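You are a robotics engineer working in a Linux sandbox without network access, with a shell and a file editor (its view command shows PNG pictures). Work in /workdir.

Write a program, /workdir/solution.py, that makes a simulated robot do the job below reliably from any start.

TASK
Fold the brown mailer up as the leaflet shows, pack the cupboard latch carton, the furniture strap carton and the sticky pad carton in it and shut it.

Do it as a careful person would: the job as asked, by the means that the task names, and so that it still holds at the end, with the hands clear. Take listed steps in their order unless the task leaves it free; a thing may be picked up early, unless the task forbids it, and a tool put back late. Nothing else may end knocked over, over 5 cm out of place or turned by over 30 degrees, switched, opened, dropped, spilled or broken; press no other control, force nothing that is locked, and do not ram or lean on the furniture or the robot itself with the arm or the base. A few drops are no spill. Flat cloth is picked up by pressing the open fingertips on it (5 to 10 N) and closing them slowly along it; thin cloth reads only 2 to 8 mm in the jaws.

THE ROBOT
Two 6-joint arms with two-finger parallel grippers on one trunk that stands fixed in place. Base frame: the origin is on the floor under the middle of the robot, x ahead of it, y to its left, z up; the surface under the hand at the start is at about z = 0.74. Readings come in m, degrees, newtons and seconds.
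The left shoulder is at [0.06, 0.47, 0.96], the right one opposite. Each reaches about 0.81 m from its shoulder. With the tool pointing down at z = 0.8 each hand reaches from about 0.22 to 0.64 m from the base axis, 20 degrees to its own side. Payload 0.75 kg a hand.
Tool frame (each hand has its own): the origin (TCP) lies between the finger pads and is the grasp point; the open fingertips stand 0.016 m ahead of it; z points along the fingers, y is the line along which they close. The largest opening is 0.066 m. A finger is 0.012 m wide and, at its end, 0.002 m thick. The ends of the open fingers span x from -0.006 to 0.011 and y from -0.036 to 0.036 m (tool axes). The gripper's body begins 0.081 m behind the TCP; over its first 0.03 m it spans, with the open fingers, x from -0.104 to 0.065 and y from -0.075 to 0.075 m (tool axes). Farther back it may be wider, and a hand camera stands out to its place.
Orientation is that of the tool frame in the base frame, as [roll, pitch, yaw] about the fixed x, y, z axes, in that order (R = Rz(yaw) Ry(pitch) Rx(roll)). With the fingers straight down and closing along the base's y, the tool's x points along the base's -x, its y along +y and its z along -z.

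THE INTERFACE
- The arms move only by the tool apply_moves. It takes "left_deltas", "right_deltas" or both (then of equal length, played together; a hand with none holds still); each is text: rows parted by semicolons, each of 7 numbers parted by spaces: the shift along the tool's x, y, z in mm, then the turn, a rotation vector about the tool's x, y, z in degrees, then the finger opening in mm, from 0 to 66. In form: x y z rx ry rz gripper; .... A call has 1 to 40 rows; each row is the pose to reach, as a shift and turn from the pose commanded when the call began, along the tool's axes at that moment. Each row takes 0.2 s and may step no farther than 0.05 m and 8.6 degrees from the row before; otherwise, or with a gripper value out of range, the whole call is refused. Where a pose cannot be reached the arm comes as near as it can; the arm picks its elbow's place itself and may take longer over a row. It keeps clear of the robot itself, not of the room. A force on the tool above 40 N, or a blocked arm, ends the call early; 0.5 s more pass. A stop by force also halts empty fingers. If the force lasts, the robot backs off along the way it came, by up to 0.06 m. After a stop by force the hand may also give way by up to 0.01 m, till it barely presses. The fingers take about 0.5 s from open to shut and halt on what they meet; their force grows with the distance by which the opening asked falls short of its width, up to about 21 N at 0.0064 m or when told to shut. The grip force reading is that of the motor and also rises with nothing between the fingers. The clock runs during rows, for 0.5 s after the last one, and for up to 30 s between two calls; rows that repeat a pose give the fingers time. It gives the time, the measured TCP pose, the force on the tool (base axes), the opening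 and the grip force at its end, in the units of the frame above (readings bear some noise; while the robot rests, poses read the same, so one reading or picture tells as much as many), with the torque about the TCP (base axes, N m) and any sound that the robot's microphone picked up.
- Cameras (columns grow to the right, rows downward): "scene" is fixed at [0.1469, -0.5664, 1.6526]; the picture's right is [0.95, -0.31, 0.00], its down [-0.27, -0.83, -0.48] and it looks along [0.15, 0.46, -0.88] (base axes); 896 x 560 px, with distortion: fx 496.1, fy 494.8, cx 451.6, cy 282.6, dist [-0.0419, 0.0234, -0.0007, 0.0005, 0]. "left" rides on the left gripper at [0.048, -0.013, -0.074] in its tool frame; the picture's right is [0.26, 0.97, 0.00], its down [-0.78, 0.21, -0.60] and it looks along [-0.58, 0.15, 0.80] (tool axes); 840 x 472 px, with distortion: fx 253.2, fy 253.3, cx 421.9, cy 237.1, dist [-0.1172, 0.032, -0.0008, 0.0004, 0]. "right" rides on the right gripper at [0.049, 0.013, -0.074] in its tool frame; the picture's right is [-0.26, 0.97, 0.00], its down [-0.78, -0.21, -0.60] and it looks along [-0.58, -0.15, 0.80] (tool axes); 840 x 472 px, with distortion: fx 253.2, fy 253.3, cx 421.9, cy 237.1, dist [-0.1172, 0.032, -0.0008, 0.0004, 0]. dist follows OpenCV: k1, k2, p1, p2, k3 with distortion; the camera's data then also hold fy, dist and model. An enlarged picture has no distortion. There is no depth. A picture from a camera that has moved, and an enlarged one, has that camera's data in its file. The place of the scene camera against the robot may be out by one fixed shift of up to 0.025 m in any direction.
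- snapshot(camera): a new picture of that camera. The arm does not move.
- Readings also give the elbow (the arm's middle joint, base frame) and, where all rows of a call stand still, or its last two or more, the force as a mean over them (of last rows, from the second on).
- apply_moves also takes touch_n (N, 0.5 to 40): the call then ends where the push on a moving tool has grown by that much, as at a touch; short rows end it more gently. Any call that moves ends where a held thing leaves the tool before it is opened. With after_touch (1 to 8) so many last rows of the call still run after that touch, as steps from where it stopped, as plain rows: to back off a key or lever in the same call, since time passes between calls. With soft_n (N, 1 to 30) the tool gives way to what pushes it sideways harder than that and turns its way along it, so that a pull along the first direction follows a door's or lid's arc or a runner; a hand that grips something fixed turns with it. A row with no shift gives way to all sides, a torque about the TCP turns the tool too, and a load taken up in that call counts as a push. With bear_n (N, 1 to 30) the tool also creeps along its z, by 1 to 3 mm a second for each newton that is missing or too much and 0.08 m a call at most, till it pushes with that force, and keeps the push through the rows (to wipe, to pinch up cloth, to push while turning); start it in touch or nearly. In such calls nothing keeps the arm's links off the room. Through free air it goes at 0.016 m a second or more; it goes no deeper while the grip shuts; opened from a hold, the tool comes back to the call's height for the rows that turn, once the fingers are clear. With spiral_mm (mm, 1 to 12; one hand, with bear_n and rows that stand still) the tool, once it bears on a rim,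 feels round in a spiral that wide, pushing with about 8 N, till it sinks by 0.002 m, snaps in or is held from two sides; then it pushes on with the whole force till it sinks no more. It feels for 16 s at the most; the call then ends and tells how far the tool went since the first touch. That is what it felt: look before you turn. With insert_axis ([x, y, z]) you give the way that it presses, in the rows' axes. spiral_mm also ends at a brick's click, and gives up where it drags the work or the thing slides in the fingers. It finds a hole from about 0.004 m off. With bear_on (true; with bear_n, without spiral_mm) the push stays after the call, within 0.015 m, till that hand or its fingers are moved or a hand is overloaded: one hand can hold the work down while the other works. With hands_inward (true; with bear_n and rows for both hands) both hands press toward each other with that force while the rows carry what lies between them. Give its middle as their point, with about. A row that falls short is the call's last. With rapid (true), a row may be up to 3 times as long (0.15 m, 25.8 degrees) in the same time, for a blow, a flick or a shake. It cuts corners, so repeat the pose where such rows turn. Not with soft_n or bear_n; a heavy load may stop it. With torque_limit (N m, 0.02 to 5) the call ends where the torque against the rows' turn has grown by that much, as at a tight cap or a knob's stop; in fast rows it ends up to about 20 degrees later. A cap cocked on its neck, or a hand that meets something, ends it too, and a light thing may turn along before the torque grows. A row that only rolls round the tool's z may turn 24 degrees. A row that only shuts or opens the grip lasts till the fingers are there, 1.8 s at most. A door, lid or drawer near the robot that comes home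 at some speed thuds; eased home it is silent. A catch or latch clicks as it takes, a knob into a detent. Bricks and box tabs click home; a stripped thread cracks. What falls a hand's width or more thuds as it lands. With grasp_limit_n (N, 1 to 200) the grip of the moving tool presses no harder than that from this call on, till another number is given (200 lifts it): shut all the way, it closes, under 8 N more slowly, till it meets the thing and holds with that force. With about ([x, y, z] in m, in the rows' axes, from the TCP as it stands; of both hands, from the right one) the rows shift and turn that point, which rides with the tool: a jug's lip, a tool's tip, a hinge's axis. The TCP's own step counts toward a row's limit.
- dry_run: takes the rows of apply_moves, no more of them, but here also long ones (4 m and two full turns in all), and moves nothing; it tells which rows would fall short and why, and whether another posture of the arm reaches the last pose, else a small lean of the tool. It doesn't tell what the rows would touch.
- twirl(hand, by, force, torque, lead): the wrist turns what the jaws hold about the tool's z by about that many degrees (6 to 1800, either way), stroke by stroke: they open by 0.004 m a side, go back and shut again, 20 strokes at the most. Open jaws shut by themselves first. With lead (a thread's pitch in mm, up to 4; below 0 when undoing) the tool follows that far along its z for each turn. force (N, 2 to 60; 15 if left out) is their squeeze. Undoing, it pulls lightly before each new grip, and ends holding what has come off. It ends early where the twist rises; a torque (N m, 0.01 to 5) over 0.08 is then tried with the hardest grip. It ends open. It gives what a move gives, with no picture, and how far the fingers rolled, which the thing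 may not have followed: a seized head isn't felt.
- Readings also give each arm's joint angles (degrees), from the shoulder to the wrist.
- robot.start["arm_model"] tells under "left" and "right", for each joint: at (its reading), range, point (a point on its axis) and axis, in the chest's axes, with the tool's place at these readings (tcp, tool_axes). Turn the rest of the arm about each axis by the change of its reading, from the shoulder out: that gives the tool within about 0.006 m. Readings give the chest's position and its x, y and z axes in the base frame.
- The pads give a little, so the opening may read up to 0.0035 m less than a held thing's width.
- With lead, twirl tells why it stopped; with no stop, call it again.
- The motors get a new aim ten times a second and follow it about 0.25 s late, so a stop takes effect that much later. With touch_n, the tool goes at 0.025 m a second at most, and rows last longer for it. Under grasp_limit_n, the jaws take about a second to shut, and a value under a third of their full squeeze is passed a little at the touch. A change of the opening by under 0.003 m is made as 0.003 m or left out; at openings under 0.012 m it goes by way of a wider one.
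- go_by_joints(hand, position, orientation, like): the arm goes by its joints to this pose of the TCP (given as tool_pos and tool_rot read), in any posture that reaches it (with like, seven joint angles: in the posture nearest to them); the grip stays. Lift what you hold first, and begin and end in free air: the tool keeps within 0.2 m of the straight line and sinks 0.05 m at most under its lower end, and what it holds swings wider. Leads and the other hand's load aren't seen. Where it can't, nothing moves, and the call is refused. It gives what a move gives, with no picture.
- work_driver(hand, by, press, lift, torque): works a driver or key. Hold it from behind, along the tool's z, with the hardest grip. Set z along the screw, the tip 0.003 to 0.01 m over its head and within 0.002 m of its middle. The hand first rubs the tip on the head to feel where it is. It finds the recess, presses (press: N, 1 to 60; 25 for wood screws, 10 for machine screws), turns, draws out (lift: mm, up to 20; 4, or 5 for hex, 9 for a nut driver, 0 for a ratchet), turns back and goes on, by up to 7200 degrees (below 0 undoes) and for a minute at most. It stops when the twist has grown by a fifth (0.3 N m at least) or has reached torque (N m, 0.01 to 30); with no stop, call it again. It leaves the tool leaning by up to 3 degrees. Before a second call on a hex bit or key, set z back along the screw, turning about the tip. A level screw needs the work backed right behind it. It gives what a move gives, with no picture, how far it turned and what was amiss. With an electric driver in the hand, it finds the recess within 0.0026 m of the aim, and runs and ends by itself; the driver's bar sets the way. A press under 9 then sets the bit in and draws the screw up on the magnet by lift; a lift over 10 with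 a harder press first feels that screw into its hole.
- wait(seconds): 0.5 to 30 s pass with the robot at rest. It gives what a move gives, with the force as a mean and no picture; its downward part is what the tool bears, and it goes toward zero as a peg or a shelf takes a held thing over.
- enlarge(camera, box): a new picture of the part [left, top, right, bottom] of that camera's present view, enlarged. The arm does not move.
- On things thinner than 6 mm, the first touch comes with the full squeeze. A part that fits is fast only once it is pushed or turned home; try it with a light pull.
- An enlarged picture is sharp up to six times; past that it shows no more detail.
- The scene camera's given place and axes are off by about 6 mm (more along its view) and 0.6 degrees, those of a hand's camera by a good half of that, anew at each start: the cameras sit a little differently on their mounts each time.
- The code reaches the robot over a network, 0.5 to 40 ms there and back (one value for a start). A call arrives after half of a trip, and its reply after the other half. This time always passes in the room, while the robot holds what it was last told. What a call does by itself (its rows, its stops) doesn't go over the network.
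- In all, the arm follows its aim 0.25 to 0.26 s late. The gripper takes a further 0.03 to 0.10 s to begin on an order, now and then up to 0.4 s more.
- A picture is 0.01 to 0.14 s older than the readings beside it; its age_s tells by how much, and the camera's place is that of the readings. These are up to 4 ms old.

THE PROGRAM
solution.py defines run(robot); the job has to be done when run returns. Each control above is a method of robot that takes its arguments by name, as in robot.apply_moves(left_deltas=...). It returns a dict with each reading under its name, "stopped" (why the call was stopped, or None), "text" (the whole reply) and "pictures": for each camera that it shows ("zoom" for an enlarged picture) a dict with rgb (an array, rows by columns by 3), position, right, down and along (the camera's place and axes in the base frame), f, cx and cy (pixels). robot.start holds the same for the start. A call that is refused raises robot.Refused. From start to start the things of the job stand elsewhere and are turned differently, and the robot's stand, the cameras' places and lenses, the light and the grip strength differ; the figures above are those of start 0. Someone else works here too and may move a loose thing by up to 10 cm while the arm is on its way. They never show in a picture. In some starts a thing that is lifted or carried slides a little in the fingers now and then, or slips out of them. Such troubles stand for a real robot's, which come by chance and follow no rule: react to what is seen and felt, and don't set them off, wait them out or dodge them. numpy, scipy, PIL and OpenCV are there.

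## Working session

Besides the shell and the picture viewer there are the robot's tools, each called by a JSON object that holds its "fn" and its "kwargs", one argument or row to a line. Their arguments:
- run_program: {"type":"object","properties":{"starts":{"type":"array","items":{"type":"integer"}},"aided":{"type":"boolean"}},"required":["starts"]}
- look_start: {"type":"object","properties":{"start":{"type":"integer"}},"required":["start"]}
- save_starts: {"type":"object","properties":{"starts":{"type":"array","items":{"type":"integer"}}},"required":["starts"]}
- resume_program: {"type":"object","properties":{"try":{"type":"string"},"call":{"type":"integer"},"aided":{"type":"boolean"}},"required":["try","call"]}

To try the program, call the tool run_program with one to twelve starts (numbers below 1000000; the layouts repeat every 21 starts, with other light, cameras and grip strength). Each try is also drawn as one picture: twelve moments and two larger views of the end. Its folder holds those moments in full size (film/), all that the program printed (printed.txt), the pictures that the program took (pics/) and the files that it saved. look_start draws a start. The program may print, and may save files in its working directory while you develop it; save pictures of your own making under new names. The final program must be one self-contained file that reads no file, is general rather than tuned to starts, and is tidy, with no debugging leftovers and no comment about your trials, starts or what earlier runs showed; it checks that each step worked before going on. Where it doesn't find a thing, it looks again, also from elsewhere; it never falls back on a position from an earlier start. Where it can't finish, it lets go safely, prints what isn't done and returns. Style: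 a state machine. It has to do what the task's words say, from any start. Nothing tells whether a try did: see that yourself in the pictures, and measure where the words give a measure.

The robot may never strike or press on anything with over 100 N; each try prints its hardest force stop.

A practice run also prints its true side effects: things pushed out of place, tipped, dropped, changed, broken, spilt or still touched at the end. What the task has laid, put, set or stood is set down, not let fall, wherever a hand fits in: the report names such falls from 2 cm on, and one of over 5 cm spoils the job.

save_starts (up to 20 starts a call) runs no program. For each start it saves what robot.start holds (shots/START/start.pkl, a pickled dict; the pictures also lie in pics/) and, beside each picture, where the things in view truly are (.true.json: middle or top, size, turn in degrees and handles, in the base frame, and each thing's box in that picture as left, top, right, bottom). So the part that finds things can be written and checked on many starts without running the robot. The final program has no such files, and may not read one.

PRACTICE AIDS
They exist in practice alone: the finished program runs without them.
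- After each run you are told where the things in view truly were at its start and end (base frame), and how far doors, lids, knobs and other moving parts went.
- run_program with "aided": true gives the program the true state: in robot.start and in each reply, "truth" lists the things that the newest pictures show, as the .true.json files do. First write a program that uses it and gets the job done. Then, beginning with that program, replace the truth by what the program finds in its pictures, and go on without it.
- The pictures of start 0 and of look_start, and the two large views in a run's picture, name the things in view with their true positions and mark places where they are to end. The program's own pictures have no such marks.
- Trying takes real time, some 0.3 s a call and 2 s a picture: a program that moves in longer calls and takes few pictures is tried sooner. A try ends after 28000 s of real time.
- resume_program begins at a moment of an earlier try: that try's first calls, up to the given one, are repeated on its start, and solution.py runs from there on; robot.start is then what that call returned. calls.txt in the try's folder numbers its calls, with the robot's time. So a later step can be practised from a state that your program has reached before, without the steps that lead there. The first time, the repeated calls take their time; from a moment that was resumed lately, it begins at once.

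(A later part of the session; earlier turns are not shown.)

View /workdir/v/ends.png

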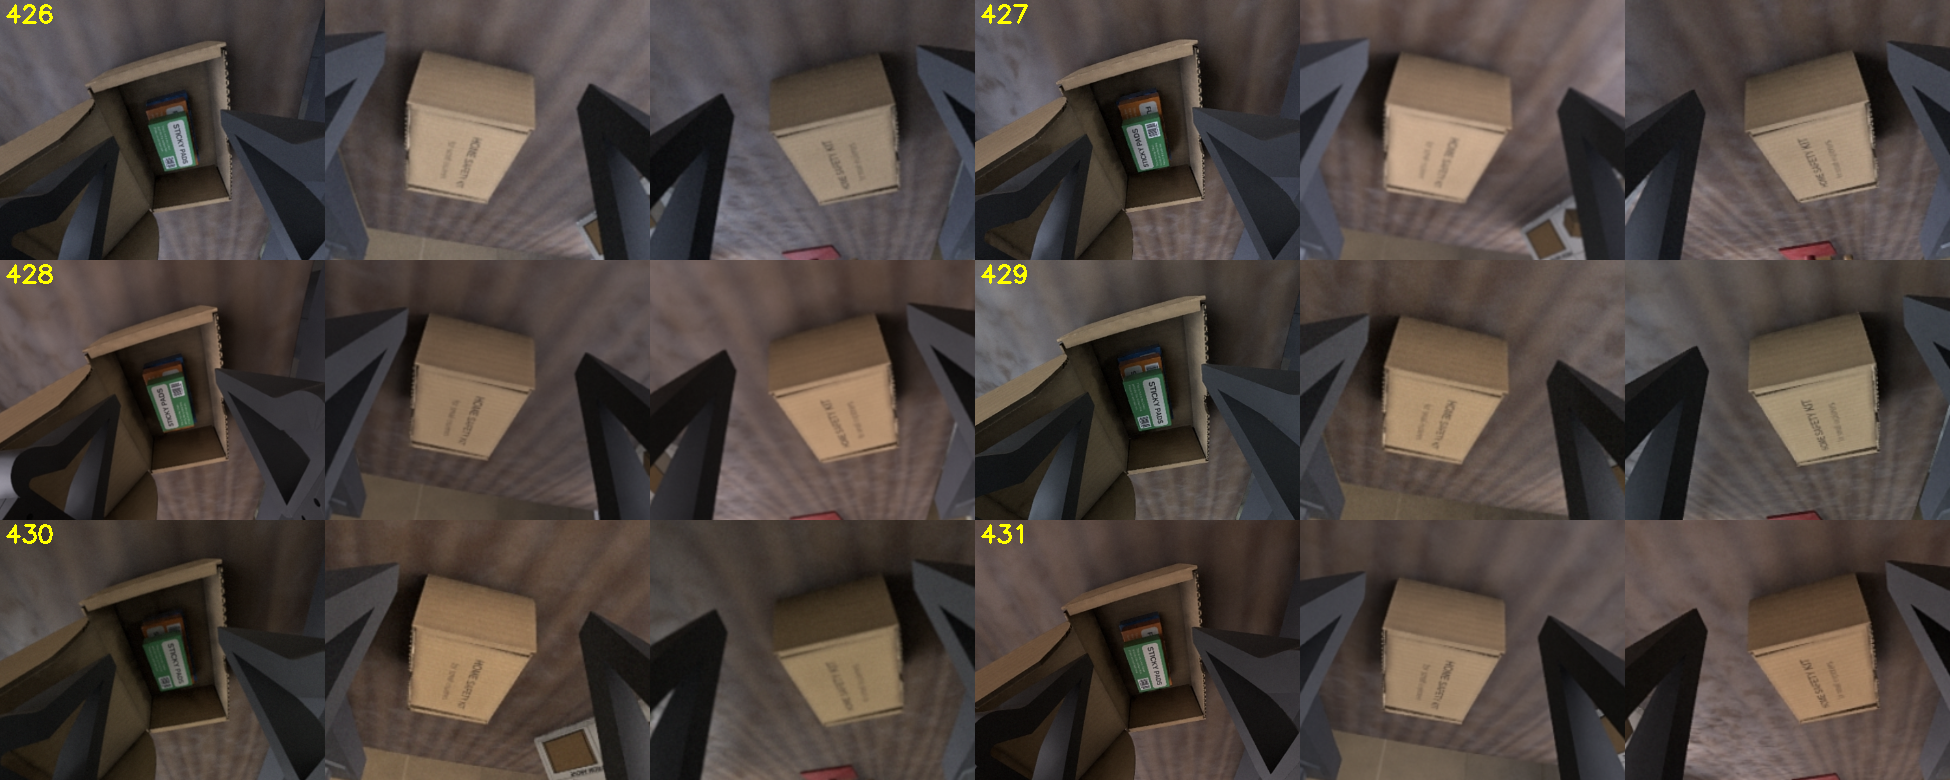

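```bash
cd /workdir/dev; sed -n 715,940p job.py; sed -n 195,260p track.py; sed -n 95,200p vision0.py
```

```text
# ---------------------------------------------------------------- the job

class Job(Hands):
    """A state machine. Each state looks, acts and checks its own result; if it fails, the hands let go and it is tried again."""
    TRIES = 5

    def __init__(self, robot):
        super().__init__(robot)
        self.states = {
            "find the mailer": (self.find_mailer,),
            "clear the table": (self.clear_table,),
            "measure the arms": (self.measure_finely,),
            "fold the back wall": (self.wall, "back"),
            "fold the front wall": (self.wall, "front"),
            "fold the left ears": (self.ears, self.left),
            "fold the right ears": (self.ears, self.right),
            "fold the right side": (self.side, self.right, True),
            "fold the left side": (self.side, self.left, False),
            "fold the tuck flap": (self.tuck,),
            "fold the left wing": (self.wing, self.left),
            "fold the right wing": (self.wing, self.right),
            **{f"pack the {name}": (self.pack, name) for name in CARTONS},
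            "shut the lid": (self.shut,)}
        self.to_do, self.failed = list(self.states), collections.Counter()

    @property
    def failures(self):
        """How often the present state has failed."""
        return self.failed[self.to_do[0]]

    def run(self):
        while self.to_do and self.failures < self.TRIES:
            self.step()
        print("not done: " + "; ".join(self.to_do) if self.to_do else "the mailer is folded, packed and shut")

    def step(self):
        """Runs the present state, and goes on to the next if it worked."""
        state = self.to_do[0]
        action, *arguments = self.states[state]
        try:
            action(*arguments)
        except (Trouble, self.robot.Refused) as trouble:
            print(f"{state}: {trouble}")
            self.failed[state] += 1
            self.recover()
            if getattr(trouble, "redo", None):
                self.to_do.insert(0, trouble.redo)
        else:
            self.to_do.pop(0)

    def recover(self):
        """Lets go of everything, takes the hands out of the way and makes their aims known again."""
        biases, actions = [arm.bias for arm in self.arms], [(self.put_back,)] if self.held else []
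        for arm in sorted(self.arms, key=lambda arm: np.linalg.norm(self.motion.push[arm.name])) if self.box else ():
            actions += [(self.release, arm), (self.stand_by, arm), (self.motion.swing, arm)]
        for action, *arguments in actions:
            try:
                action(*arguments)
            except (Trouble, self.robot.Refused) as trouble:
                print(f"letting go: {trouble}")
        self.left.bias, self.right.bias = biases

    # ---- states

    def find_mailer(self):
        for arm in self.arms:
            self.motion.swing(arm, Pose((300, 280 * arm.side, 1000), grip_axes(180, 14)), vec(40, 0, 100, 0, 70, 40))
        for views in self.lookouts():
            pose, score = max((seek_blank(view) for view in views + [self.scene()]), key=lambda found: found[1])
            if score > 0.55:
                self.box = Mailer(pose)
                self.box = seek_base([Sight(view, card_hue([view], self.box)) for view in views], self.box, 50, 10)
                self.measure_arms(ROUGH_SIGHTS)
                return
        raise Trouble("the flat mailer is not in view")

    def clear_table(self):
        """Moves the cartons out of the work area and the blank into its middle."""
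        for last in (False, True):
            self.find_cartons(CARTONS)
            for name in sorted(CARTONS, key=lambda name: -abs(self.cartons[name].pose.p[1])):
                carton = self.cartons[name]
                arm = self.arm_for(carton)
                if self.in_the_way(carton) and (last or self.parking_place(arm, carton)):
                    self.park(arm, name, self.approach(arm, name))
            self.stand_by()
            self.look(reach=15)
            self.slide(FLAT_PLACE, 16, 5)

    def measure_finely(self):
        self.look(reach=15)
        self.measure_arms(FINE_SIGHTS)

    def wall(self, end):
        name = f"{end} wall"
        creases = dict(seek={name: 45} | {f"{side} {end} ear": 36 for side in SIDE}, loose={"lid": 3})
        self.look(**creases)
        if self.box.angles[name] < 68:
            if end == "front":
                self.slide(WALL_PLACE, 24, 5)
            elif self.box.angles[name] < 10:
                self.slide(FLAT_PLACE, 22, 7)
            self.swing_wall(self.left, end)
            self.stand_by()
            self.look(reach=15, **creases)
        self.expect(name, 68, 100)

    def ears(self, arm):
        holder, names = self.other(arm), {end: f"{arm.name} {end} ear" for end in ("front", "back")}
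        self.look()
        self.slide(WALL_PLACE, *((12, 4) if self.failures else (20, 5)))
        self.hold_base(holder, -17, 40)
        self.look_in_place(seek=dict.fromkeys(names.values(), 15), loose=dict.fromkeys(WALLS, 3))
        for end, name in names.items():
            if self.box.angles[name] < 75:
                self.fold_ear(arm, end)
        self.stand_by(arm)
        self.lift_off(holder)
        self.stand_by(holder)
        self.look(seek=dict.fromkeys(names.values(), 90), loose=dict.fromkeys(WALLS, 3))
        for name in names.values():
            self.expect(name, 75, 110)

    def side(self, arm, first):
        holder, creases = self.other(arm), side_creases(arm)
        if not self.failures:
            self.motion.clicks = 0
        elif not self.motion.clicks:
            self.look(seek={creases[0]: 18} | dict.fromkeys(WALLS * first, 24), loose=dict.fromkeys(creases, 4),
                      guesses=[dict(zip(creases, angles)) for angles in (ROLLED, SPRUNG, RAISED, FLAT)])
        flat = self.box.angles[creases[0]] < 12
        if first:
            if flat:
                self.slide(WALL_PLACE, 30, 7)
            self.hold_ears(holder)
        else:
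            self.hold_side(holder, WALL_PLACE)
            self.look_in_place()
        if flat:
            self.raise_side(arm)
        self.roll_side(arm)
        self.stand_by(arm)
        self.release(holder)
        self.stand_by(holder)
        if self.motion.clicks < 2:
            raise Trouble(f"the tabs of the {arm.name} side have not clicked")
        self.box.angles.update(dict.fromkeys(WALLS, 90.0))
        self.look()

    def tuck(self):
        self.look(seek={"lid": 30, "tuck flap": 45 if self.failures else 12})
        self.hold_side(self.right, LID_PLACE)
        self.look_in_place(loose={"lid": 4})
        self.fold_tuck(self.left)
        self.stand_by(self.left)
        self.release(self.right, 70)
        self.stand_by(self.right)
        self.look(seek={"lid": 25, "tuck flap": 36})
        self.expect("tuck flap", 50, 100)
        self.expect("lid", -65, -30)

    def wing(self, arm):
        holder, name = self.other(arm), f"{arm.name} lid wing"
        creases = dict(seek={name: 27}, loose={"lid": 3}, guesses=[{name: angle} for angle in (88, 44, 0)])
        if self.failures:
            self.look(**creases)
        if self.box.angles[name] < 83:
            self.hold_side(holder, LID_PLACE)
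            self.look_in_place(loose={"lid": 1.5})
            self.fold_wing(arm)
            self.stand_by(arm)
            self.release(holder, 70)
            self.stand_by(holder)
            self.look(**creases)
        self.expect(name, 83, 110)

    def pack(self, name):
        arm = self.arm_for(self.cartons[name])
        if self.failures:
            self.look()
        if not (self.failures and self.lies_inside(arm, name)):
            grasp = self.approach(arm, name)
            if not grasp.upright:
                self.park(arm, name, grasp)
                grasp = self.approach(arm, name)
            self.put_in(arm, name, grasp)
            if not self.lies_inside(arm, name):
                raise Trouble(f"the {name} does not lie in the mailer")
        self.packed.append(name)

    def shut(self):
        wings = [f"{side} lid wing" for side in SIDE]
        if self.failures:
            self.look(seek={"lid": 18, "tuck flap": 24}, guesses=[{"lid": angle, "tuck flap": 70} for angle in (-35, 0, 35, 70)])
        if self.box.angles["lid"] < -25:
            self.look(seek=dict.fromkeys(wings, 21), loose={"lid": 3, "tuck flap": 3})
            for side, wing in zip(SIDE, wings):
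                self.expect(wing, 82, 115, redo=f"fold the {side} wing")
        self.hold_top(self.right)
        if self.box.angles["lid"] < 30:
            self.bring_lid_over(self.left)
            self.stand_by(self.left)
            self.look_in_place(seek={"lid": 21, "tuck flap": 18})
        self.close_lid(self.left)
        self.stand_by(self.left)
        self.release(self.right)
        self.stand_by(self.right)
        self.robot.wait(seconds=10)
        sights = self.look(seek={"lid": 30, "tuck flap": 30})
        self.expect("lid", 84, 97)
        if in_sight(sights, self.box, "tuck flap"):
            self.expect("tuck flap", 75, 130)


def run(robot):
    Job(robot).run()
def fit_mailer(sights, box, reach, seek, loose):
    """Seeks the mailer's place, then the creases in `seek` (name: span), and refines all of them."""
    while reach >= 4:
        box, reach = seek_base(sights, box, reach, min(reach / 3, 24)), reach / 4 if reach > 24 else 0
    for name, span in seek.items():
        box = seek_angle(sights, box, name, span)
    return refine(sights, box, dict.fromkeys(seek, 5) | loose)


def blank_from(view, box):
    """Like camera_over_blank, for a blank that may lie some way off."""
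    return camera_over_blank(view, box.pose) or camera_over_blank(view, seek_base([Sight(view, card_hue([view], box))], box, 60, 10).pose)
        step = np.linalg.solve(information + prior, (J * weights[:, None]).T @ offsets - prior @ x)
    return step, offsets - J @ step, information


def along_edges(corners, step, shortest=4.5):
    """Points along a polyline, with its direction at each."""
    points, directions = [], []
    for a, b in zip(corners[:-1], corners[1:]):
        length = np.linalg.norm(b - a)
        count = max(1, int(length / step)) if length >= shortest else 0
        points += [a + (b - a) * (i + 0.5) / count for i in range(count)]
        directions += [(b - a) / length] * count
    return np.reshape(points, (-1, len(corners[0]))), np.reshape(directions, (-1, len(corners[0])))


def fit_camera(view, pose, points, along, outward, spread, radii):
    """Moves the camera till the edges given lie on steps from tan to dark; gives its pose, the edges met and their information."""
    bright, x, prior = np.percentile(view.tan, 97), np.zeros(6), np.diag(1 / np.asarray(spread, float) ** 2)
    for radius in radii:
        now = pose.nudged(x)
        pixels, normals = view.normals(points, along, outward, now)
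        seen = np.flatnonzero(view.inside(pixels))
        if len(seen) < 20:
            return pose, 0, 1, np.zeros((6, 6))
        offsets, strength = seek_steps(view.tan, pixels[seen], normals[seen], radius, 0.7 * bright)
        seen, offsets = seen[strength > 0.12 * bright], offsets[strength > 0.12 * bright]
        J = np.stack([np.sum((view.pixels(points[seen], now.nudged(0.01 * e)) - pixels[seen]) * normals[seen], 1) / 0.01
                      for e in np.eye(6)], 1)
        step, rest, information = robust_step(J, offsets, max(0.5, radius / 5), prior, x)
        x += step
    return pose.nudged(x), int((np.abs(rest) < 1).sum()), max(len(rest), 1), information


# ---------------------------------------------------------------- hand cameras against the fingers

def finger_edges(width):
    """Points on the open fingers' outline as the hand camera sees it, in the tool's frame."""
    lines = [((7.5, 0, 16), (-2.3, -0.1, 15.6), (0, 1, 0)),
             ((-2.3, -0.1, 15.6), (-13.0, 2.9, -13.6), (1, 0, 0)),
             ((7.6, 1.7, 15.9), (12.0, 11.8, -6.7), (-1, 0, 0))]
    parts = []
    for mirror in (vec(1, 1, 1), vec(1, -1, 1)):
        for a, b, inward in lines:
            points, along = along_edges((np.array([a, b]) + (0, width / 2, 0)) * mirror, 1.0)
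            parts.append((points[1:-1], along[1:-1], np.tile(inward * mirror, (len(points) - 2, 1))))
    return [np.vstack(p) for p in zip(*parts)]


def fit_eye(arm, views):
    """The hand camera's true place on the gripper, from the open fingers as several views show them against the card."""
    view = copy.copy(views[0])
    view.tan = np.float32(np.percentile([v.tan / np.percentile(v.tan, 97) for v in views], 75, axis=0))
    points, along, inward = finger_edges(arm.width)
    coarse = cv2.GaussianBlur(view.tan, (0, 0), 3)

    def contrast(shift):
        pixels, normals = view.normals(points[::3], along[::3], inward[::3], arm.eye.shifted(shift))
        v = sample(coarse, np.stack([pixels - 3 * normals, pixels + 3 * normals], 1))
        return np.mean(v[:, 0] - v[:, 1])

    shifts = [arm.eye.R @ (a, b, c) for a in range(-10, 11, 2) for b in range(-10, 11, 2) for c in range(-16, 17, 4)]
    start = arm.eye.shifted(max(shifts, key=contrast))
    eye, met, _, _ = fit_camera(view, start, points, along, inward, [5] * 3 + [0.15] * 3, (8, 5, 3, 2, 2))
    return eye if met > 0.6 * len(points) else None


# ---------------------------------------------------------------- the flat blank

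CARD = 2.8
HALF_OUTLINE = np.array([
    (-115, 0), (-117.5, 7), (-125.4, 10.5), (-125.4, 90.7), (-123.1, 90.7), (-121.7, 116), (-107.9, 141.5), (-63, 141.5),
    (-59.6, 138), (-59.6, 93), (-57.9, 96), (-57.9, 163.5), (-53.6, 163.5), (-51, 234.8), (51, 234.8), (53.6, 163.5),
    (57.9, 163.5), (57.9, 96), (59.6, 93), (59.6, 138), (63, 141.5), (107.9, 141.5), (121.7, 116), (123.1, 90.7),
    (125.8, 90.7), (125.8, 82.5), (128.5, 82.5), (129, 90), (132.5, 100), (146, 119), (160, 131.5), (174, 141), (207.3, 141),
    (228, 82.5), (235.3, 82.5), (235.3, 77), (278, 77), (288, 74), (295, 67), (297.5, 57), (297.5, 0)])
OUTLINE = np.vstack([HALF_OUTLINE, (HALF_OUTLINE * (1, -1))[-2::-1]])
SLOT = np.array([(17.8, 83.7), (41.3, 83.7), (41.3, 88.5), (17.8, 88.5), (17.8, 83.7)])
SLOTS = [(SLOT * (a, b))[::a * b] for a in (1, -1) for b in (1, -1)]


def blank_edges():
    points, along = (np.vstack(p) for p in zip(*(along_edges(line, 4.0) for line in [OUTLINE] + SLOTS)))
    keep = ~((np.abs(points[:, 1]) > 234) & (np.abs(np.abs(points[:, 0]) - 29.5) < 12.5))
    along = np.c_[along, np.zeros(len(along))][keep]
    return np.c_[points, np.full(len(points), CARD)][keep], along, np.cross(Z, along)


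BLANK_EDGES = blank_edges()


def camera_over_blank(view, blank, spread=(10, 10, 10, 3.5, 3.5, 3.5), radii=(30, 30, 22, 16, 12, 8, 6, 4, 3, 3, 3)):
    """The camera's pose in the flat blank's frame, with the fit's information, or None."""
    pose, met, tried, information = fit_camera(view, blank.inverse() * view.pose, *BLANK_EDGES, spread, radii)
    return (pose, information) if met >= 120 and met > 0.8 * tried else None


def calibrate(arms, rounds):
    """Fits both arms' errors to rounds of sights; a round is the blank's rough place with its sights, and a sight is
    (arm, joints, camera pose over the blank, information). Gives the errors, the blank's last place and the last round's misfits."""
    floor = np.diag(np.repeat([0.3, 0.07], 3) ** 2)
    sights = [(k, *sight) for k, (_, own) in enumerate(rounds) for sight in own]
    weights = [np.linalg.cholesky(np.linalg.inv(np.linalg.inv(s[4] + 1e-6 * np.eye(6)) + floor)).T for s in sights]

    def misfits(x):
        errors, blanks = dict(zip(arms, x[:36].reshape(2, 18))), [on_table(*b).inverse() for b in x[36:].reshape(-1, 3)]
        return np.array([w @ (blanks[k] * arm.pose_at(q, errors[arm]) * TIP.inverse() * arm.eye).minus(seen)
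```

```bash
cd /workdir/dev; cat > m424.py <<'E'
import glob, cv2, numpy as np
fs=sorted(glob.glob('/workdir/runs/080_start424/pics/*_left.png'))[:25]
ims=[]
for f in fs:
    im=cv2.resize(cv2.imread(f),(420,236)); cv2.putText(im,f.split('/')[-1],(5,20),0,0.6,(0,255,255),2); ims.append(im)
while len(ims)%5: ims.append(ims[0]*0)
cv2.imwrite('/workdir/v/a.png',np.vstack([np.hstack(ims[i:i+5]) for i in range(0,len(ims),5)]))
E
python3 m424.py; cat fp.py
```

```text
import sys, glob, os, cv2, numpy as np
def pics(run):
    d = glob.glob('/workdir/runs/%s*' % run)[0]
    calls = [l.split() for l in open(d + '/calls.txt')]
    snaps = [int(c[0]) for c in calls if c[3] in ('snapshot', 'enlarge')]
    files = sorted(glob.glob(d + '/pics/*.png'))[3:]
    return calls, dict(zip(snaps, files))
if __name__ == '__main__':
    ims = []
    for run in sys.argv[1:]:
        run, k, n = run.split(':')
        calls, P = pics(run)
        gos = [int(c[0]) for c in calls if c[3] == 'go_by_joints'][2::2]
        at = gos[int(k)]
        for c in [c for c in P if c < at][-int(n):]:
            im = cv2.imread(P[c]); cv2.putText(im, '%s call %d' % (run, c), (5, 20), 0, .7, (0, 255, 255), 2); ims.append(im)
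        print(run, gos)
    while len(ims) % 2: ims.append(ims[0] * 0)
    cv2.imwrite('/workdir/v/a.png', np.vstack([np.hstack(ims[i:i + 2]) for i in range(0, len(ims), 2)]))
```

View /workdir/v/a.png

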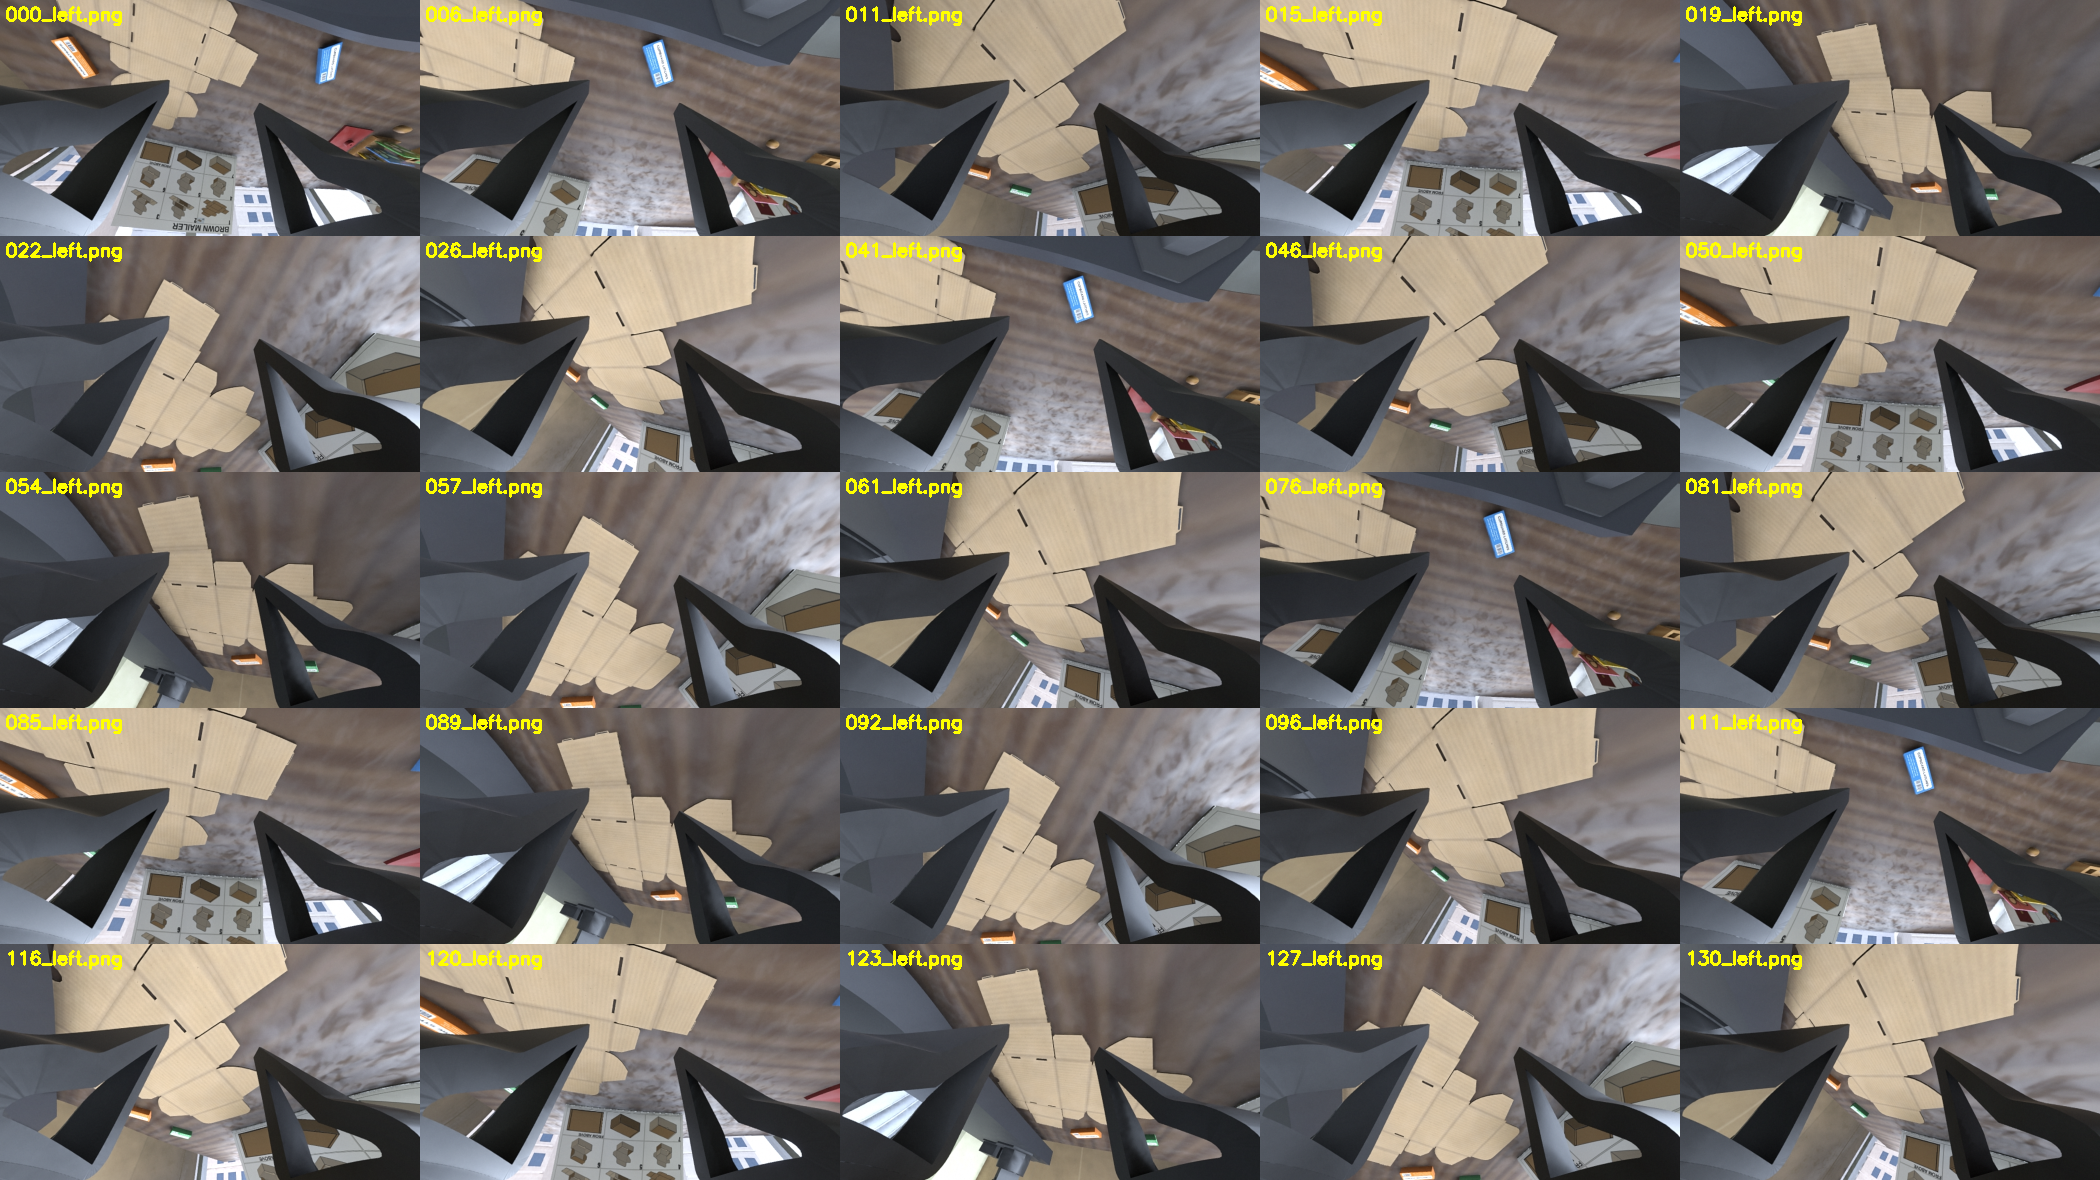

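```bash
cd /workdir/dev; sed -n 1,95p vision0.py; sed -n 160,225p core.py; cat /workdir/runs/080_start424/pics/011_left.json
```

```text
# ---------------------------------------------------------------- pictures

FINGER_PARTS = [[(-2.3, 0, 16), (7.5, 0, 16), (7.5, 1.7, 16), (-2.3, 1.7, 16), (-20, 4.5, -33), (15, 4, -25), (15, 20, -25), (-20, 24, -33)],
                [(x, y, z) for x, z in ((-20, -33), (16, -31), (24, -41), (24, -60), (-25, -60)) for y in (4, 29)],
                [(x, y, z) for x in (-25, 18) for y, z in ((5, -52), (24, -52), (32, -66), (5, -66))]]


class View:
    """A picture with the pose and the lens of its camera; `hand` is a hand camera's place on the gripper, with the fingers' opening."""

    def __init__(self, picture, pose=None, hand=None):
        self.rgb = np.asarray(picture["rgb"])
        axes = np.array([picture["right"], picture["down"], picture["along"]], float).T
        self.pose = pose or Pose(np.array(picture["position"], float) * 1000, Rotation.from_matrix(axes).as_matrix())
        self.focal = vec(picture["f"], picture.get("fy", picture["f"]))
        self.centre = vec(picture["cx"], picture["cy"])
        self.lens = np.array(picture.get("dist") if picture.get("dist") is not None else np.zeros(5), float)
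        self.smooth = cv2.GaussianBlur(self.rgb.astype(np.float32), (0, 0), 0.7)
        self.tan = self.smooth @ np.float32([0.6, 1.0, -1.1])
        self.hidden = np.zeros((300, 600), np.uint8)
        if hand:
            eye, width = hand
            self.hidden[222:] = 1
            for part in FINGER_PARTS:
                for mirror in (vec(1, 1, 1), vec(1, -1, 1)):
                    corners = self.bearing(eye.inverse()((np.array(part) + (0, width / 2, 0)) * mirror))
                    cv2.fillConvexPoly(self.hidden, cv2.convexHull(corners), 1)
            self.hidden = cv2.dilate(self.hidden, np.ones((5, 5), np.uint8))

    @staticmethod
    def bearing(local):
        return np.int32(np.clip(local[..., :2] / np.maximum(local[..., 2:], 1), -20, 20) * 100 + (300, 150))

    def shows(self, points):
        """Whether the points lie in the picture, clear of the camera's own gripper."""
        local = self.pose.inverse()(points)
        cell = np.clip(self.bearing(local), 0, (599, 299))
        return (local[..., 2] > 25) & (self.hidden[cell[..., 1], cell[..., 0]] == 0) & self.inside(self.pixels(points), 5)

    def on_plane(self, pixels, height):
        """Where the pixels' rays meet a level plane."""
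        K = np.array([[self.focal[0], 0, self.centre[0]], [0, self.focal[1], self.centre[1]], [0, 0, 1]])
        rays = np.c_[cv2.undistortPoints(pixels[:, None], K, self.lens)[:, 0], np.ones(len(pixels))] @ self.pose.R.T
        return self.pose.p + rays * (height - self.pose.p[2]) / np.minimum(rays[:, 2:], -0.05)

    def pixels(self, points, pose=None):
        pose = pose or self.pose
        local = (points - pose.p) @ pose.R
        depth = np.maximum(local[..., 2], 1.0)
        x, y = np.clip(local[..., 0] / depth, -3, 3), np.clip(local[..., 1] / depth, -3, 3)
        k1, k2, p1, p2, k3 = self.lens
        r2 = x * x + y * y
        radial = 1 + r2 * (k1 + r2 * (k2 + r2 * k3))
        return np.stack([x * radial + 2 * p1 * x * y + p2 * (r2 + 2 * x * x),
                         y * radial + p1 * (r2 + 2 * y * y) + 2 * p2 * x * y], -1) * self.focal + self.centre

    def inside(self, pixels, margin=3):
        height, width = self.tan.shape
        return ((pixels > margin) & (pixels < vec(width, height) - 1 - margin)).all(-1)

    def normals(self, points, along, outward, pose=None):
        """Pixels of edge points, and the edges' unit normals in the picture, on the side of `outward`."""
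        pixels = self.pixels(points, pose)
        t = self.pixels(points + 0.1 * along, pose) - pixels
        n = np.stack([-t[:, 1], t[:, 0]], 1) / (np.linalg.norm(t, axis=1, keepdims=True) + 1e-12)
        side = np.sum(n * (self.pixels(points + 0.1 * outward, pose) - pixels), 1)
        return pixels, n * np.where(side < 0, -1, 1)[:, None]


def sample(image, pixels):
    flat = pixels.reshape(-1, pixels.shape[-2], 2).astype(np.float32)
    values = cv2.remap(image, flat, None, cv2.INTER_LINEAR, borderMode=cv2.BORDER_REPLICATE)
    return values.reshape(pixels.shape[:-1] + image.shape[2:])


def seek_steps(image, pixels, normals, radius, bright):
    """Where along each normal the image steps down from above `bright`, and by how much."""
    s = np.arange(-radius - 2, radius + 2.01, 0.5)
    v = sample(image, pixels[:, None] + normals[:, None] * s[:, None])
    drop, s = (v[:, 2:-6] - v[:, 6:-2]) * (v[:, :-8] > bright), s[4:-4]
    k = np.clip(np.argmax(drop * np.exp(-0.7 * (s / radius) ** 2), 1), 1, len(s) - 2)
    before, peak, after = (drop[np.arange(len(k)), k + i] for i in (-1, 0, 1))
    curve = np.minimum(before - 2 * peak + after, -1e-6)
    return s[k] + 0.5 * np.clip(0.5 * (before - after) / curve, -1, 1), peak


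def robust_step(J, offsets, noise, prior, x):
    """One step of a robust linear fit, drawn toward x = 0 by the information `prior`."""
    step = np.zeros(len(x))
    for i in range(8):
        weights = (1 + ((offsets - J @ step) / noise) ** 2) ** (-1 if i < 3 else -2) / noise ** 2
        information = (J * weights[:, None]).T @ J
        step = np.linalg.solve(information + prior, (J * weights[:, None]).T @ offsets - prior @ x)
    arm = [-side * waist, shoulder, pitch + 90 - shoulder]
    options = [vec(*arm, near[3] + wrap(roll + flip - near[3]), sign * bend, near[5] + wrap(spin + flip - near[5]))
               for flip, sign in ((0, 1), (180, -1))]
    return min(options, key=lambda q: np.abs(q - near).sum())


class Arm:
    """One arm: its readings, its calibration and the aim last sent to it. Poses are those of the fingertips' middle."""

    def __init__(self, name, reply):
        self.name, self.side = name, SIDE[name]
        self.calibration, self.bias, self.hue = np.zeros(18), np.zeros(6), None
        self.eye = Pose((48.6, -12.9 * self.side, -74.1), unit(np.array(
            [[0.2559 * self.side, 0.9667, 0], [-0.7758, 0.2053 * self.side, -0.5966], [-0.5768, 0.1527 * self.side, 0.8025]])).T)
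        self.read(reply)
        self.opening = self.width
        self.rest_at(self.joints)

    def read(self, reply):
        angles = np.delete(np.array(reply[self.name + "_joint angles"], float), 2)
        tcp = Pose(np.array(reply[self.name + "_tool_pos"]) * 1000,
                   Rotation.from_euler("xyz", reply[self.name + "_tool_rot"], degrees=True).as_matrix())
        pose, points, axes = forward(self.side, angles)
        J = np.vstack([np.radians(np.cross(axes, pose.p - points)).T / 0.06, axes.T / 0.04])
        error = tcp.minus(pose) / np.repeat([0.06, 0.04], 3)
        self.joints = angles + np.linalg.solve(J.T @ J + np.eye(6) / 0.04 ** 2, J.T @ error)
        self.width = reply[self.name + "_gripper_width"] * 1000
        self.force = np.array(reply[self.name + "_wrist_force"], float)

    def rest_at(self, q):
        self.aim, self.wanted, self.drag = q.copy(), q.copy(), np.zeros(6)

    def frames(self, calibration=None):
        c = self.calibration if calibration is None else calibration
        stand = Pose(WORK_MIDDLE + c[12:15], turn(c[15:18])) * Pose(-WORK_MIDDLE)
        return stand, c[:6], Pose(c[6:9], turn(c[9:12])) * TIP

    def pose_at(self, q, calibration=None):
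        stand, offsets, tool = self.frames(calibration)
        return stand * forward(self.side, q + offsets)[0] * tool

    def joints_for(self, pose, near):
        stand, offsets, tool = self.frames()
        q = backward(self.side, stand.inverse() * pose * tool.inverse(), near + offsets)
        return None if q is None else q - offsets

    @property
    def pose(self):
        return self.pose_at(self.joints)

    @property
    def goal(self):
        return self.pose_at(self.wanted)

    def camera_pose(self):
        return self.pose * TIP.inverse() * self.eye

    def yielding(self, q, push):
        """How far the joints' aim has to lie beyond q for the fingertips to push with the given force."""
        pose, points, axes = forward(self.side, q)
        return np.cross(axes, (pose * TIP).p - points) @ push / STIFFNESS


class Way:
    """A waypoint; what is left out stays as it was. `push` is a force to exert there, `dwell` a number of rows to stay,
    and `roomy` lets the hand roll the long way round where its last joint needs that."""
{"position": [0.3028, 0.0656, 0.9216], "right": [0.7095, 0.7026, -0.0536], "down": [0.5666, -0.5236, 0.6363], "along": [0.419, -0.4819, -0.7696], "f": 253.2, "cx": 421.9, "cy": 237.1, "fy": 253.3, "dist": [-0.1172, 0.032, -0.0008, 0.0004, 0], "model": "radial", "age_s": 0.027}
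```

```bash
cd /workdir/dev; sed -n 225,400p core.py; grep -n "def approach" -A75 job.py
```

```text
    and `roomy` lets the hand roll the long way round where its last joint needs that."""

    def __init__(self, pose=None, opening=None, push=None, step=None, dwell=0, roomy=False):
        self.pose, self.opening, self.push, self.step, self.dwell, self.roomy = pose, opening, push, step, dwell, roomy


class Motion:
    """Turns waypoints into rows, leading each joint's aim by its friction."""

    def __init__(self, robot):
        self.robot = robot
        self.arms = {name: Arm(name, robot.start) for name in SIDE}
        self.push = {name: np.zeros(3) for name in SIDE}
        self.clicks, self.still = 0, True

    def take(self, reply, still=False):
        self.clicks += sum(line.count("click") for line in reply["text"].splitlines() if line.startswith("heard"))
        self.still = still
        for arm in self.arms.values():
            arm.read(reply)

    def come_to_rest(self):
        """Lets the soft joints settle, so that a picture, which is older than the readings, fits them."""
        if not self.still:
            self.take(self.robot.wait(seconds=0.5), still=True)

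    @staticmethod
    def line(arm, pose, target, q, pace, least, roomy):
        """Joint angles along the straight way from one pose to another."""
        d, roll = target.minus(pose), 0
        if roomy:
            tilt = np.cross(pose.R[:, 2], target.R[:, 2])
            d[3:] = tilt / (np.linalg.norm(tilt) + 1e-9) * atan2(np.linalg.norm(tilt), pose.R[:, 2] @ target.R[:, 2])
            tilted = Motion.line(arm, pose, pose.nudged(d), q, pace, 0, None)[-1]
            roll = wrap(arm.joints_for(target, tilted)[5]) - tilted[5]
        count = max(int(np.ceil(max(np.linalg.norm(d[:3]) / pace, np.hypot(np.linalg.norm(d[3:]), roll) / min(7, pace)) - 1e-3)), least, 1)
        joints, checked = [q], 5 if roomy is None else 6
        for t in np.arange(1, count + 1) / count:
            q = arm.joints_for(pose.nudged(d * t) * Pose(R=rot_z(-arm.side * roll * t)), q)
            if q is None or ((q < JOINT_LOW) | (q > JOINT_HIGH))[:checked].any() or np.abs(q - joints[-1]).max() > 40:
                raise Trouble(f"the {arm.name} arm cannot reach {np.round(target.p)}")
            joints.append(q)
        return joints[1:]

    def plan(self, arm, ways, step):
        """Rows (joints, opening, push) along the waypoints; raises Trouble where the arm cannot follow."""
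        pose, q, opening, push, rows = arm.goal, arm.wanted, arm.opening, self.push[arm.name], []
        for way in ways:
            way = Way(way) if isinstance(way, Pose) else way
            target = way.pose or pose
            end_push = push if way.push is None else np.asarray(way.push, float)
            end_opening = opening if way.opening is None else way.opening
            line = self.line(arm, pose, target, q, way.step or step, int(np.ceil(np.linalg.norm(end_push - push) / 3)), way.roomy)
            rows += [(q, opening + (end_opening - opening) * t, push + (end_push - push) * t)
                     for q, t in zip(line, np.linspace(0, 1, len(line) + 1)[1:])]
            q = line[-1]
            rows += [rows[-1]] * way.dwell
            pose, opening, push = target, end_opening, end_push
        return rows

    def reaches(self, arm, *ways):
        try:
            return bool(self.plan(arm, ways, 25.0))
        except Trouble:
            return False

    @staticmethod
    def evened(aims):
        """The rows, with more put in where one would step too far."""
        counts = []
        for arm, rows in aims.items():
            poses = [forward(arm.side, q)[0] for q in [arm.aim] + [q for q, _ in rows]]
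            counts.append([int((np.linalg.norm(b.minus(a).reshape(2, 3), axis=1) / (48, 8.3)).max()) + 1 for a, b in zip(poses, poses[1:])])
        return {arm: [(a + (b - a) * (i + 1) / count, opening)
                      for (a, _), (b, opening), count in zip([(arm.aim, 0)] + rows, rows, np.max(counts, 0)) for i in range(count)]
                for arm, rows in aims.items()}

    def send(self, aims, carrying=False, **options):
        """Plays rows of (joint aim, opening) for each arm. A flap that leaves the fingers ends nothing, a load that is carried does."""
        aims = self.evened(aims)
        first, length = 0, max(map(len, aims.values()))
        while first < length:
            text = {}
            for arm, rows in aims.items():
                origin = forward(arm.side, arm.aim)[0].inverse()
                steps = [(origin * forward(arm.side, q)[0], opening) for q, opening in rows[first:first + 40]]
                text[arm.name + "_deltas"] = "; ".join(
                    " ".join(f"{x:.3f}" for x in (*s.p, *turn_vector(s.R), np.clip(opening, 0, 66))) for s, opening in steps)
            reply = self.robot.apply_moves(**text, **options)
            self.take(reply)
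            stop = reply["stopped"]
            if stop and "left the tool" in stop and not carrying:
                first += int(re.search(r"row (\d+)", stop + " row 40")[1]) - 1
                aims = {arm: aims.get(arm) or [(arm.aim, arm.opening)] * length for arm in self.arms.values()}
                for arm in aims:
                    arm.aim = arm.joints
                continue
            if stop or "short" in reply["text"]:
                for arm in self.arms.values():
                    arm.rest_at(arm.joints)
                    self.push[arm.name] = np.zeros(3)
                raise Trouble(f"a move ended early: {stop or 'a row fell short'}")
            for arm, rows in aims.items():
                arm.aim, arm.opening = rows[first:first + 40][-1]
            first += 40

    def move(self, paths, step=25.0, free=True, **options):
        """Plays the waypoints of one arm or of both together; `free` tells that they end without a load."""
        plans = {arm: self.plan(arm, ways, step) for arm, ways in paths.items()}
        length = max(map(len, plans.values()))
        aims = {}
        for arm, rows in plans.items():
            aims[arm] = []
            for q, opening, push in rows + [rows[-1]] * (length - len(rows)):
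                arm.drag = np.clip(arm.drag + (q - arm.wanted) / 0.08, -1, 1)
                arm.wanted, self.push[arm.name] = q, push
                aims[arm].append((q + SAG + arm.bias + FRICTION * arm.drag + arm.yielding(q, push), opening))
        self.send(aims, **options)
        for arm in plans:
            if free and not self.push[arm.name].any():
                arm.bias = arm.bias + 0.6 * np.clip(arm.wanted - arm.joints, -1, 1) * np.abs(arm.drag)

    def settle(self, arm, within=0.7, tries=4):
        """Brings a free arm to its goal by correcting the aim of each joint that is off."""
        for _ in range(tries):
            if np.linalg.norm(arm.pose.p - arm.goal.p) < within:
                return
            error = arm.wanted - arm.joints
            off = np.abs(error) > vec(0.04, 0.04, 0.05, 0.12, 0.08, 0.3)
            arm.drag = np.where(off, np.sign(error), arm.drag)
            self.send({arm: [(np.where(off, arm.wanted + SAG + arm.bias + 0.9 * FRICTION * arm.drag, arm.aim), arm.opening)]})
            arm.bias = arm.bias + 0.8 * off * np.clip(arm.wanted - arm.joints, -1, 1)

    def swing(self, arm, pose=None, near=None):
        """Goes to a pose in free air by the joints, which also makes the arm's aim known exactly."""
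        pose = pose or arm.goal
        q = arm.joints_for(pose, arm.wanted if near is None else near)
        if q is None:
            raise Trouble(f"the {arm.name} arm cannot reach {np.round(pose.p)}")
        tcp = forward(arm.side, q)[0]
        self.take(self.robot.go_by_joints(
            hand=arm.name, position=(tcp.p / 1000).tolist(),
            orientation=Rotation.from_matrix(tcp.R).as_euler("xyz", degrees=True).tolist(), like=np.insert(q, 2, 0).tolist()))
        arm.rest_at(arm.joints)
        arm.aim = q
        self.push[arm.name] = np.zeros(3)
600:    def approach(self, arm, name):
601-        """Brings the open hand over a carton and looks at it from there, till it lies where the hand is aimed. Gives the grasp."""
602-        for _ in range(4):
603-            carton = self.cartons[name]
604-            for grasp in grasps(arm, carton, self.loose_cartons(name)):
605-                pose = carton.pose * grasp.pose
606-                hover = pose.shifted(50 * Z + 25 * pose.R[:, 0] * (1, 1, 0))
607-                ways = [Way(Pose(arm.goal.p * (1, 1, 0) + max(arm.goal.p[2], hover.p[2] + 30) * Z, arm.goal.R)),
608-                        Way(hover.shifted(30 * Z), 66, roomy=True), hover]
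609-                if self.motion.reaches(arm, *ways, pose):
610-                    break
611-            else:
612-                raise Trouble(f"the {name} is out of reach")
613-            self.go(arm, *ways, step=35)
614-            seen = seek_carton(self.view(arm), name)
615-            if seen is None or seen.misfit > 5:
616-                self.find_cartons([name])
617-                continue
618-            facing = carton.pose.yaw + wrap(seen.pose.yaw - carton.pose.yaw, 180)
619-            self.cartons[name] = Carton(name, Pose(seen.pose.p, rot_z(facing)), seen.size)
620-            if np.linalg.norm(seen.pose.p - carton.pose.p) < 12 and abs(facing - carton.pose.yaw) < 10 and (seen.size == carton.size).all():
621-                return grasp
622-        raise Trouble(f"the {name} does not stay where it is seen")
623-
624-    def pick(self, arm, name, grasp):
625-        """Takes a carton and lifts it a little."""
626-        carton = self.cartons[name]
627-        pose = carton.pose * grasp.pose
628-        self.go(arm, Way(pose.shifted(22 * Z), grasp.opening, dwell=1))
629-        self.motion.settle(arm, within=1.2)
630-        self.work(arm, pose, step=6)
631-        if arm.pose.p[2] > pose.p[2] + 4:
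632-            raise Trouble(f"the fingers came down on something beside the {name}")
633-        self.work(arm, Way(opening=0, dwell=4), grasp_limit_n=CARTON_GRIP)
634-        self.check_carton(arm, name)
635-        self.held = arm, name, pose
636-        self.carry(arm, name, pose.shifted(25 * Z), step=10)
637-
638-    def check_carton(self, arm, name):
639-        if abs(arm.width - CARTONS[name][0][1] + 1) > 4:
640-            raise Trouble(f"the {arm.name} hand does not hold the {name}")
641-
642-    def carry(self, arm, name, *ways, step=20.0):
643-        self.work(arm, *ways, step=step, carrying=True)
644-        self.check_carton(arm, name)
645-
646-    def set_down(self, arm, name, pose, spare):
647-        """Lowers the hand to a pose, opens it by `spare` and lifts it."""
648-        self.carry(arm, name, Way(pose.shifted(12 * Z), step=10), pose, step=4)
649-        self.work(arm, Way(opening=min(66, arm.width + spare), dwell=3), grasp_limit_n=FULL_GRIP)
650-        self.held = None
651-        self.work(arm, pose.shifted(20 * Z), Way(pose.shifted(80 * Z), step=20), step=6)
652-
653-    def put_back(self):
654-        """Sets a carton that is still in the hand down where it was taken."""
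655-        (arm, name, pose), self.held = self.held, None
656-        self.check_carton(arm, name)
657-        up = arm.pose.shifted(max(0, TABLE + 110 - arm.pose.p[2]) * Z)
658-        self.carry(arm, name, Way(up, 0), Way(pose.shifted((up.p[2] - pose.p[2]) * Z), roomy=True))
659-        self.set_down(arm, name, pose, 14)
660-
661-    def in_the_way(self, carton):
662-        foot = carton.footprint()
663-        return gap_to_blank(carton, self.box.pose) < 12 or ((np.abs(foot[:, 1]) < WORK_WIDTH) & (foot[:, 0] < WORK_DEPTH)).any()
664-
665-    def parking_place(self, arm, carton):
666-        """The nearest free place beside the work area, or None."""
667-        facing = carton.pose.yaw - wrap(carton.pose.yaw, 180)
668-        spots = [carton.at(on_table(x, (WORK_WIDTH + beyond + carton.size[1] / 2) * arm.side, facing))
669-                 for x in range(290, 521, 15) for beyond in (15, 35, 55)]
670-        free = [spot for spot in spots if gap_to_blank(spot, self.box.pose) > 20
671-                and all(gap(spot.footprint(), other.footprint()) > 22 for other in self.loose_cartons(carton.name))]
672-        return min(free, key=lambda spot: abs(spot.pose.p[0] - carton.pose.p[0]) + 3 * abs(spot.pose.p[1]), default=None)
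673-
674-    def park(self, arm, name, grasp):
675-        """Moves a carton over which the hand hovers to a free place."""
```

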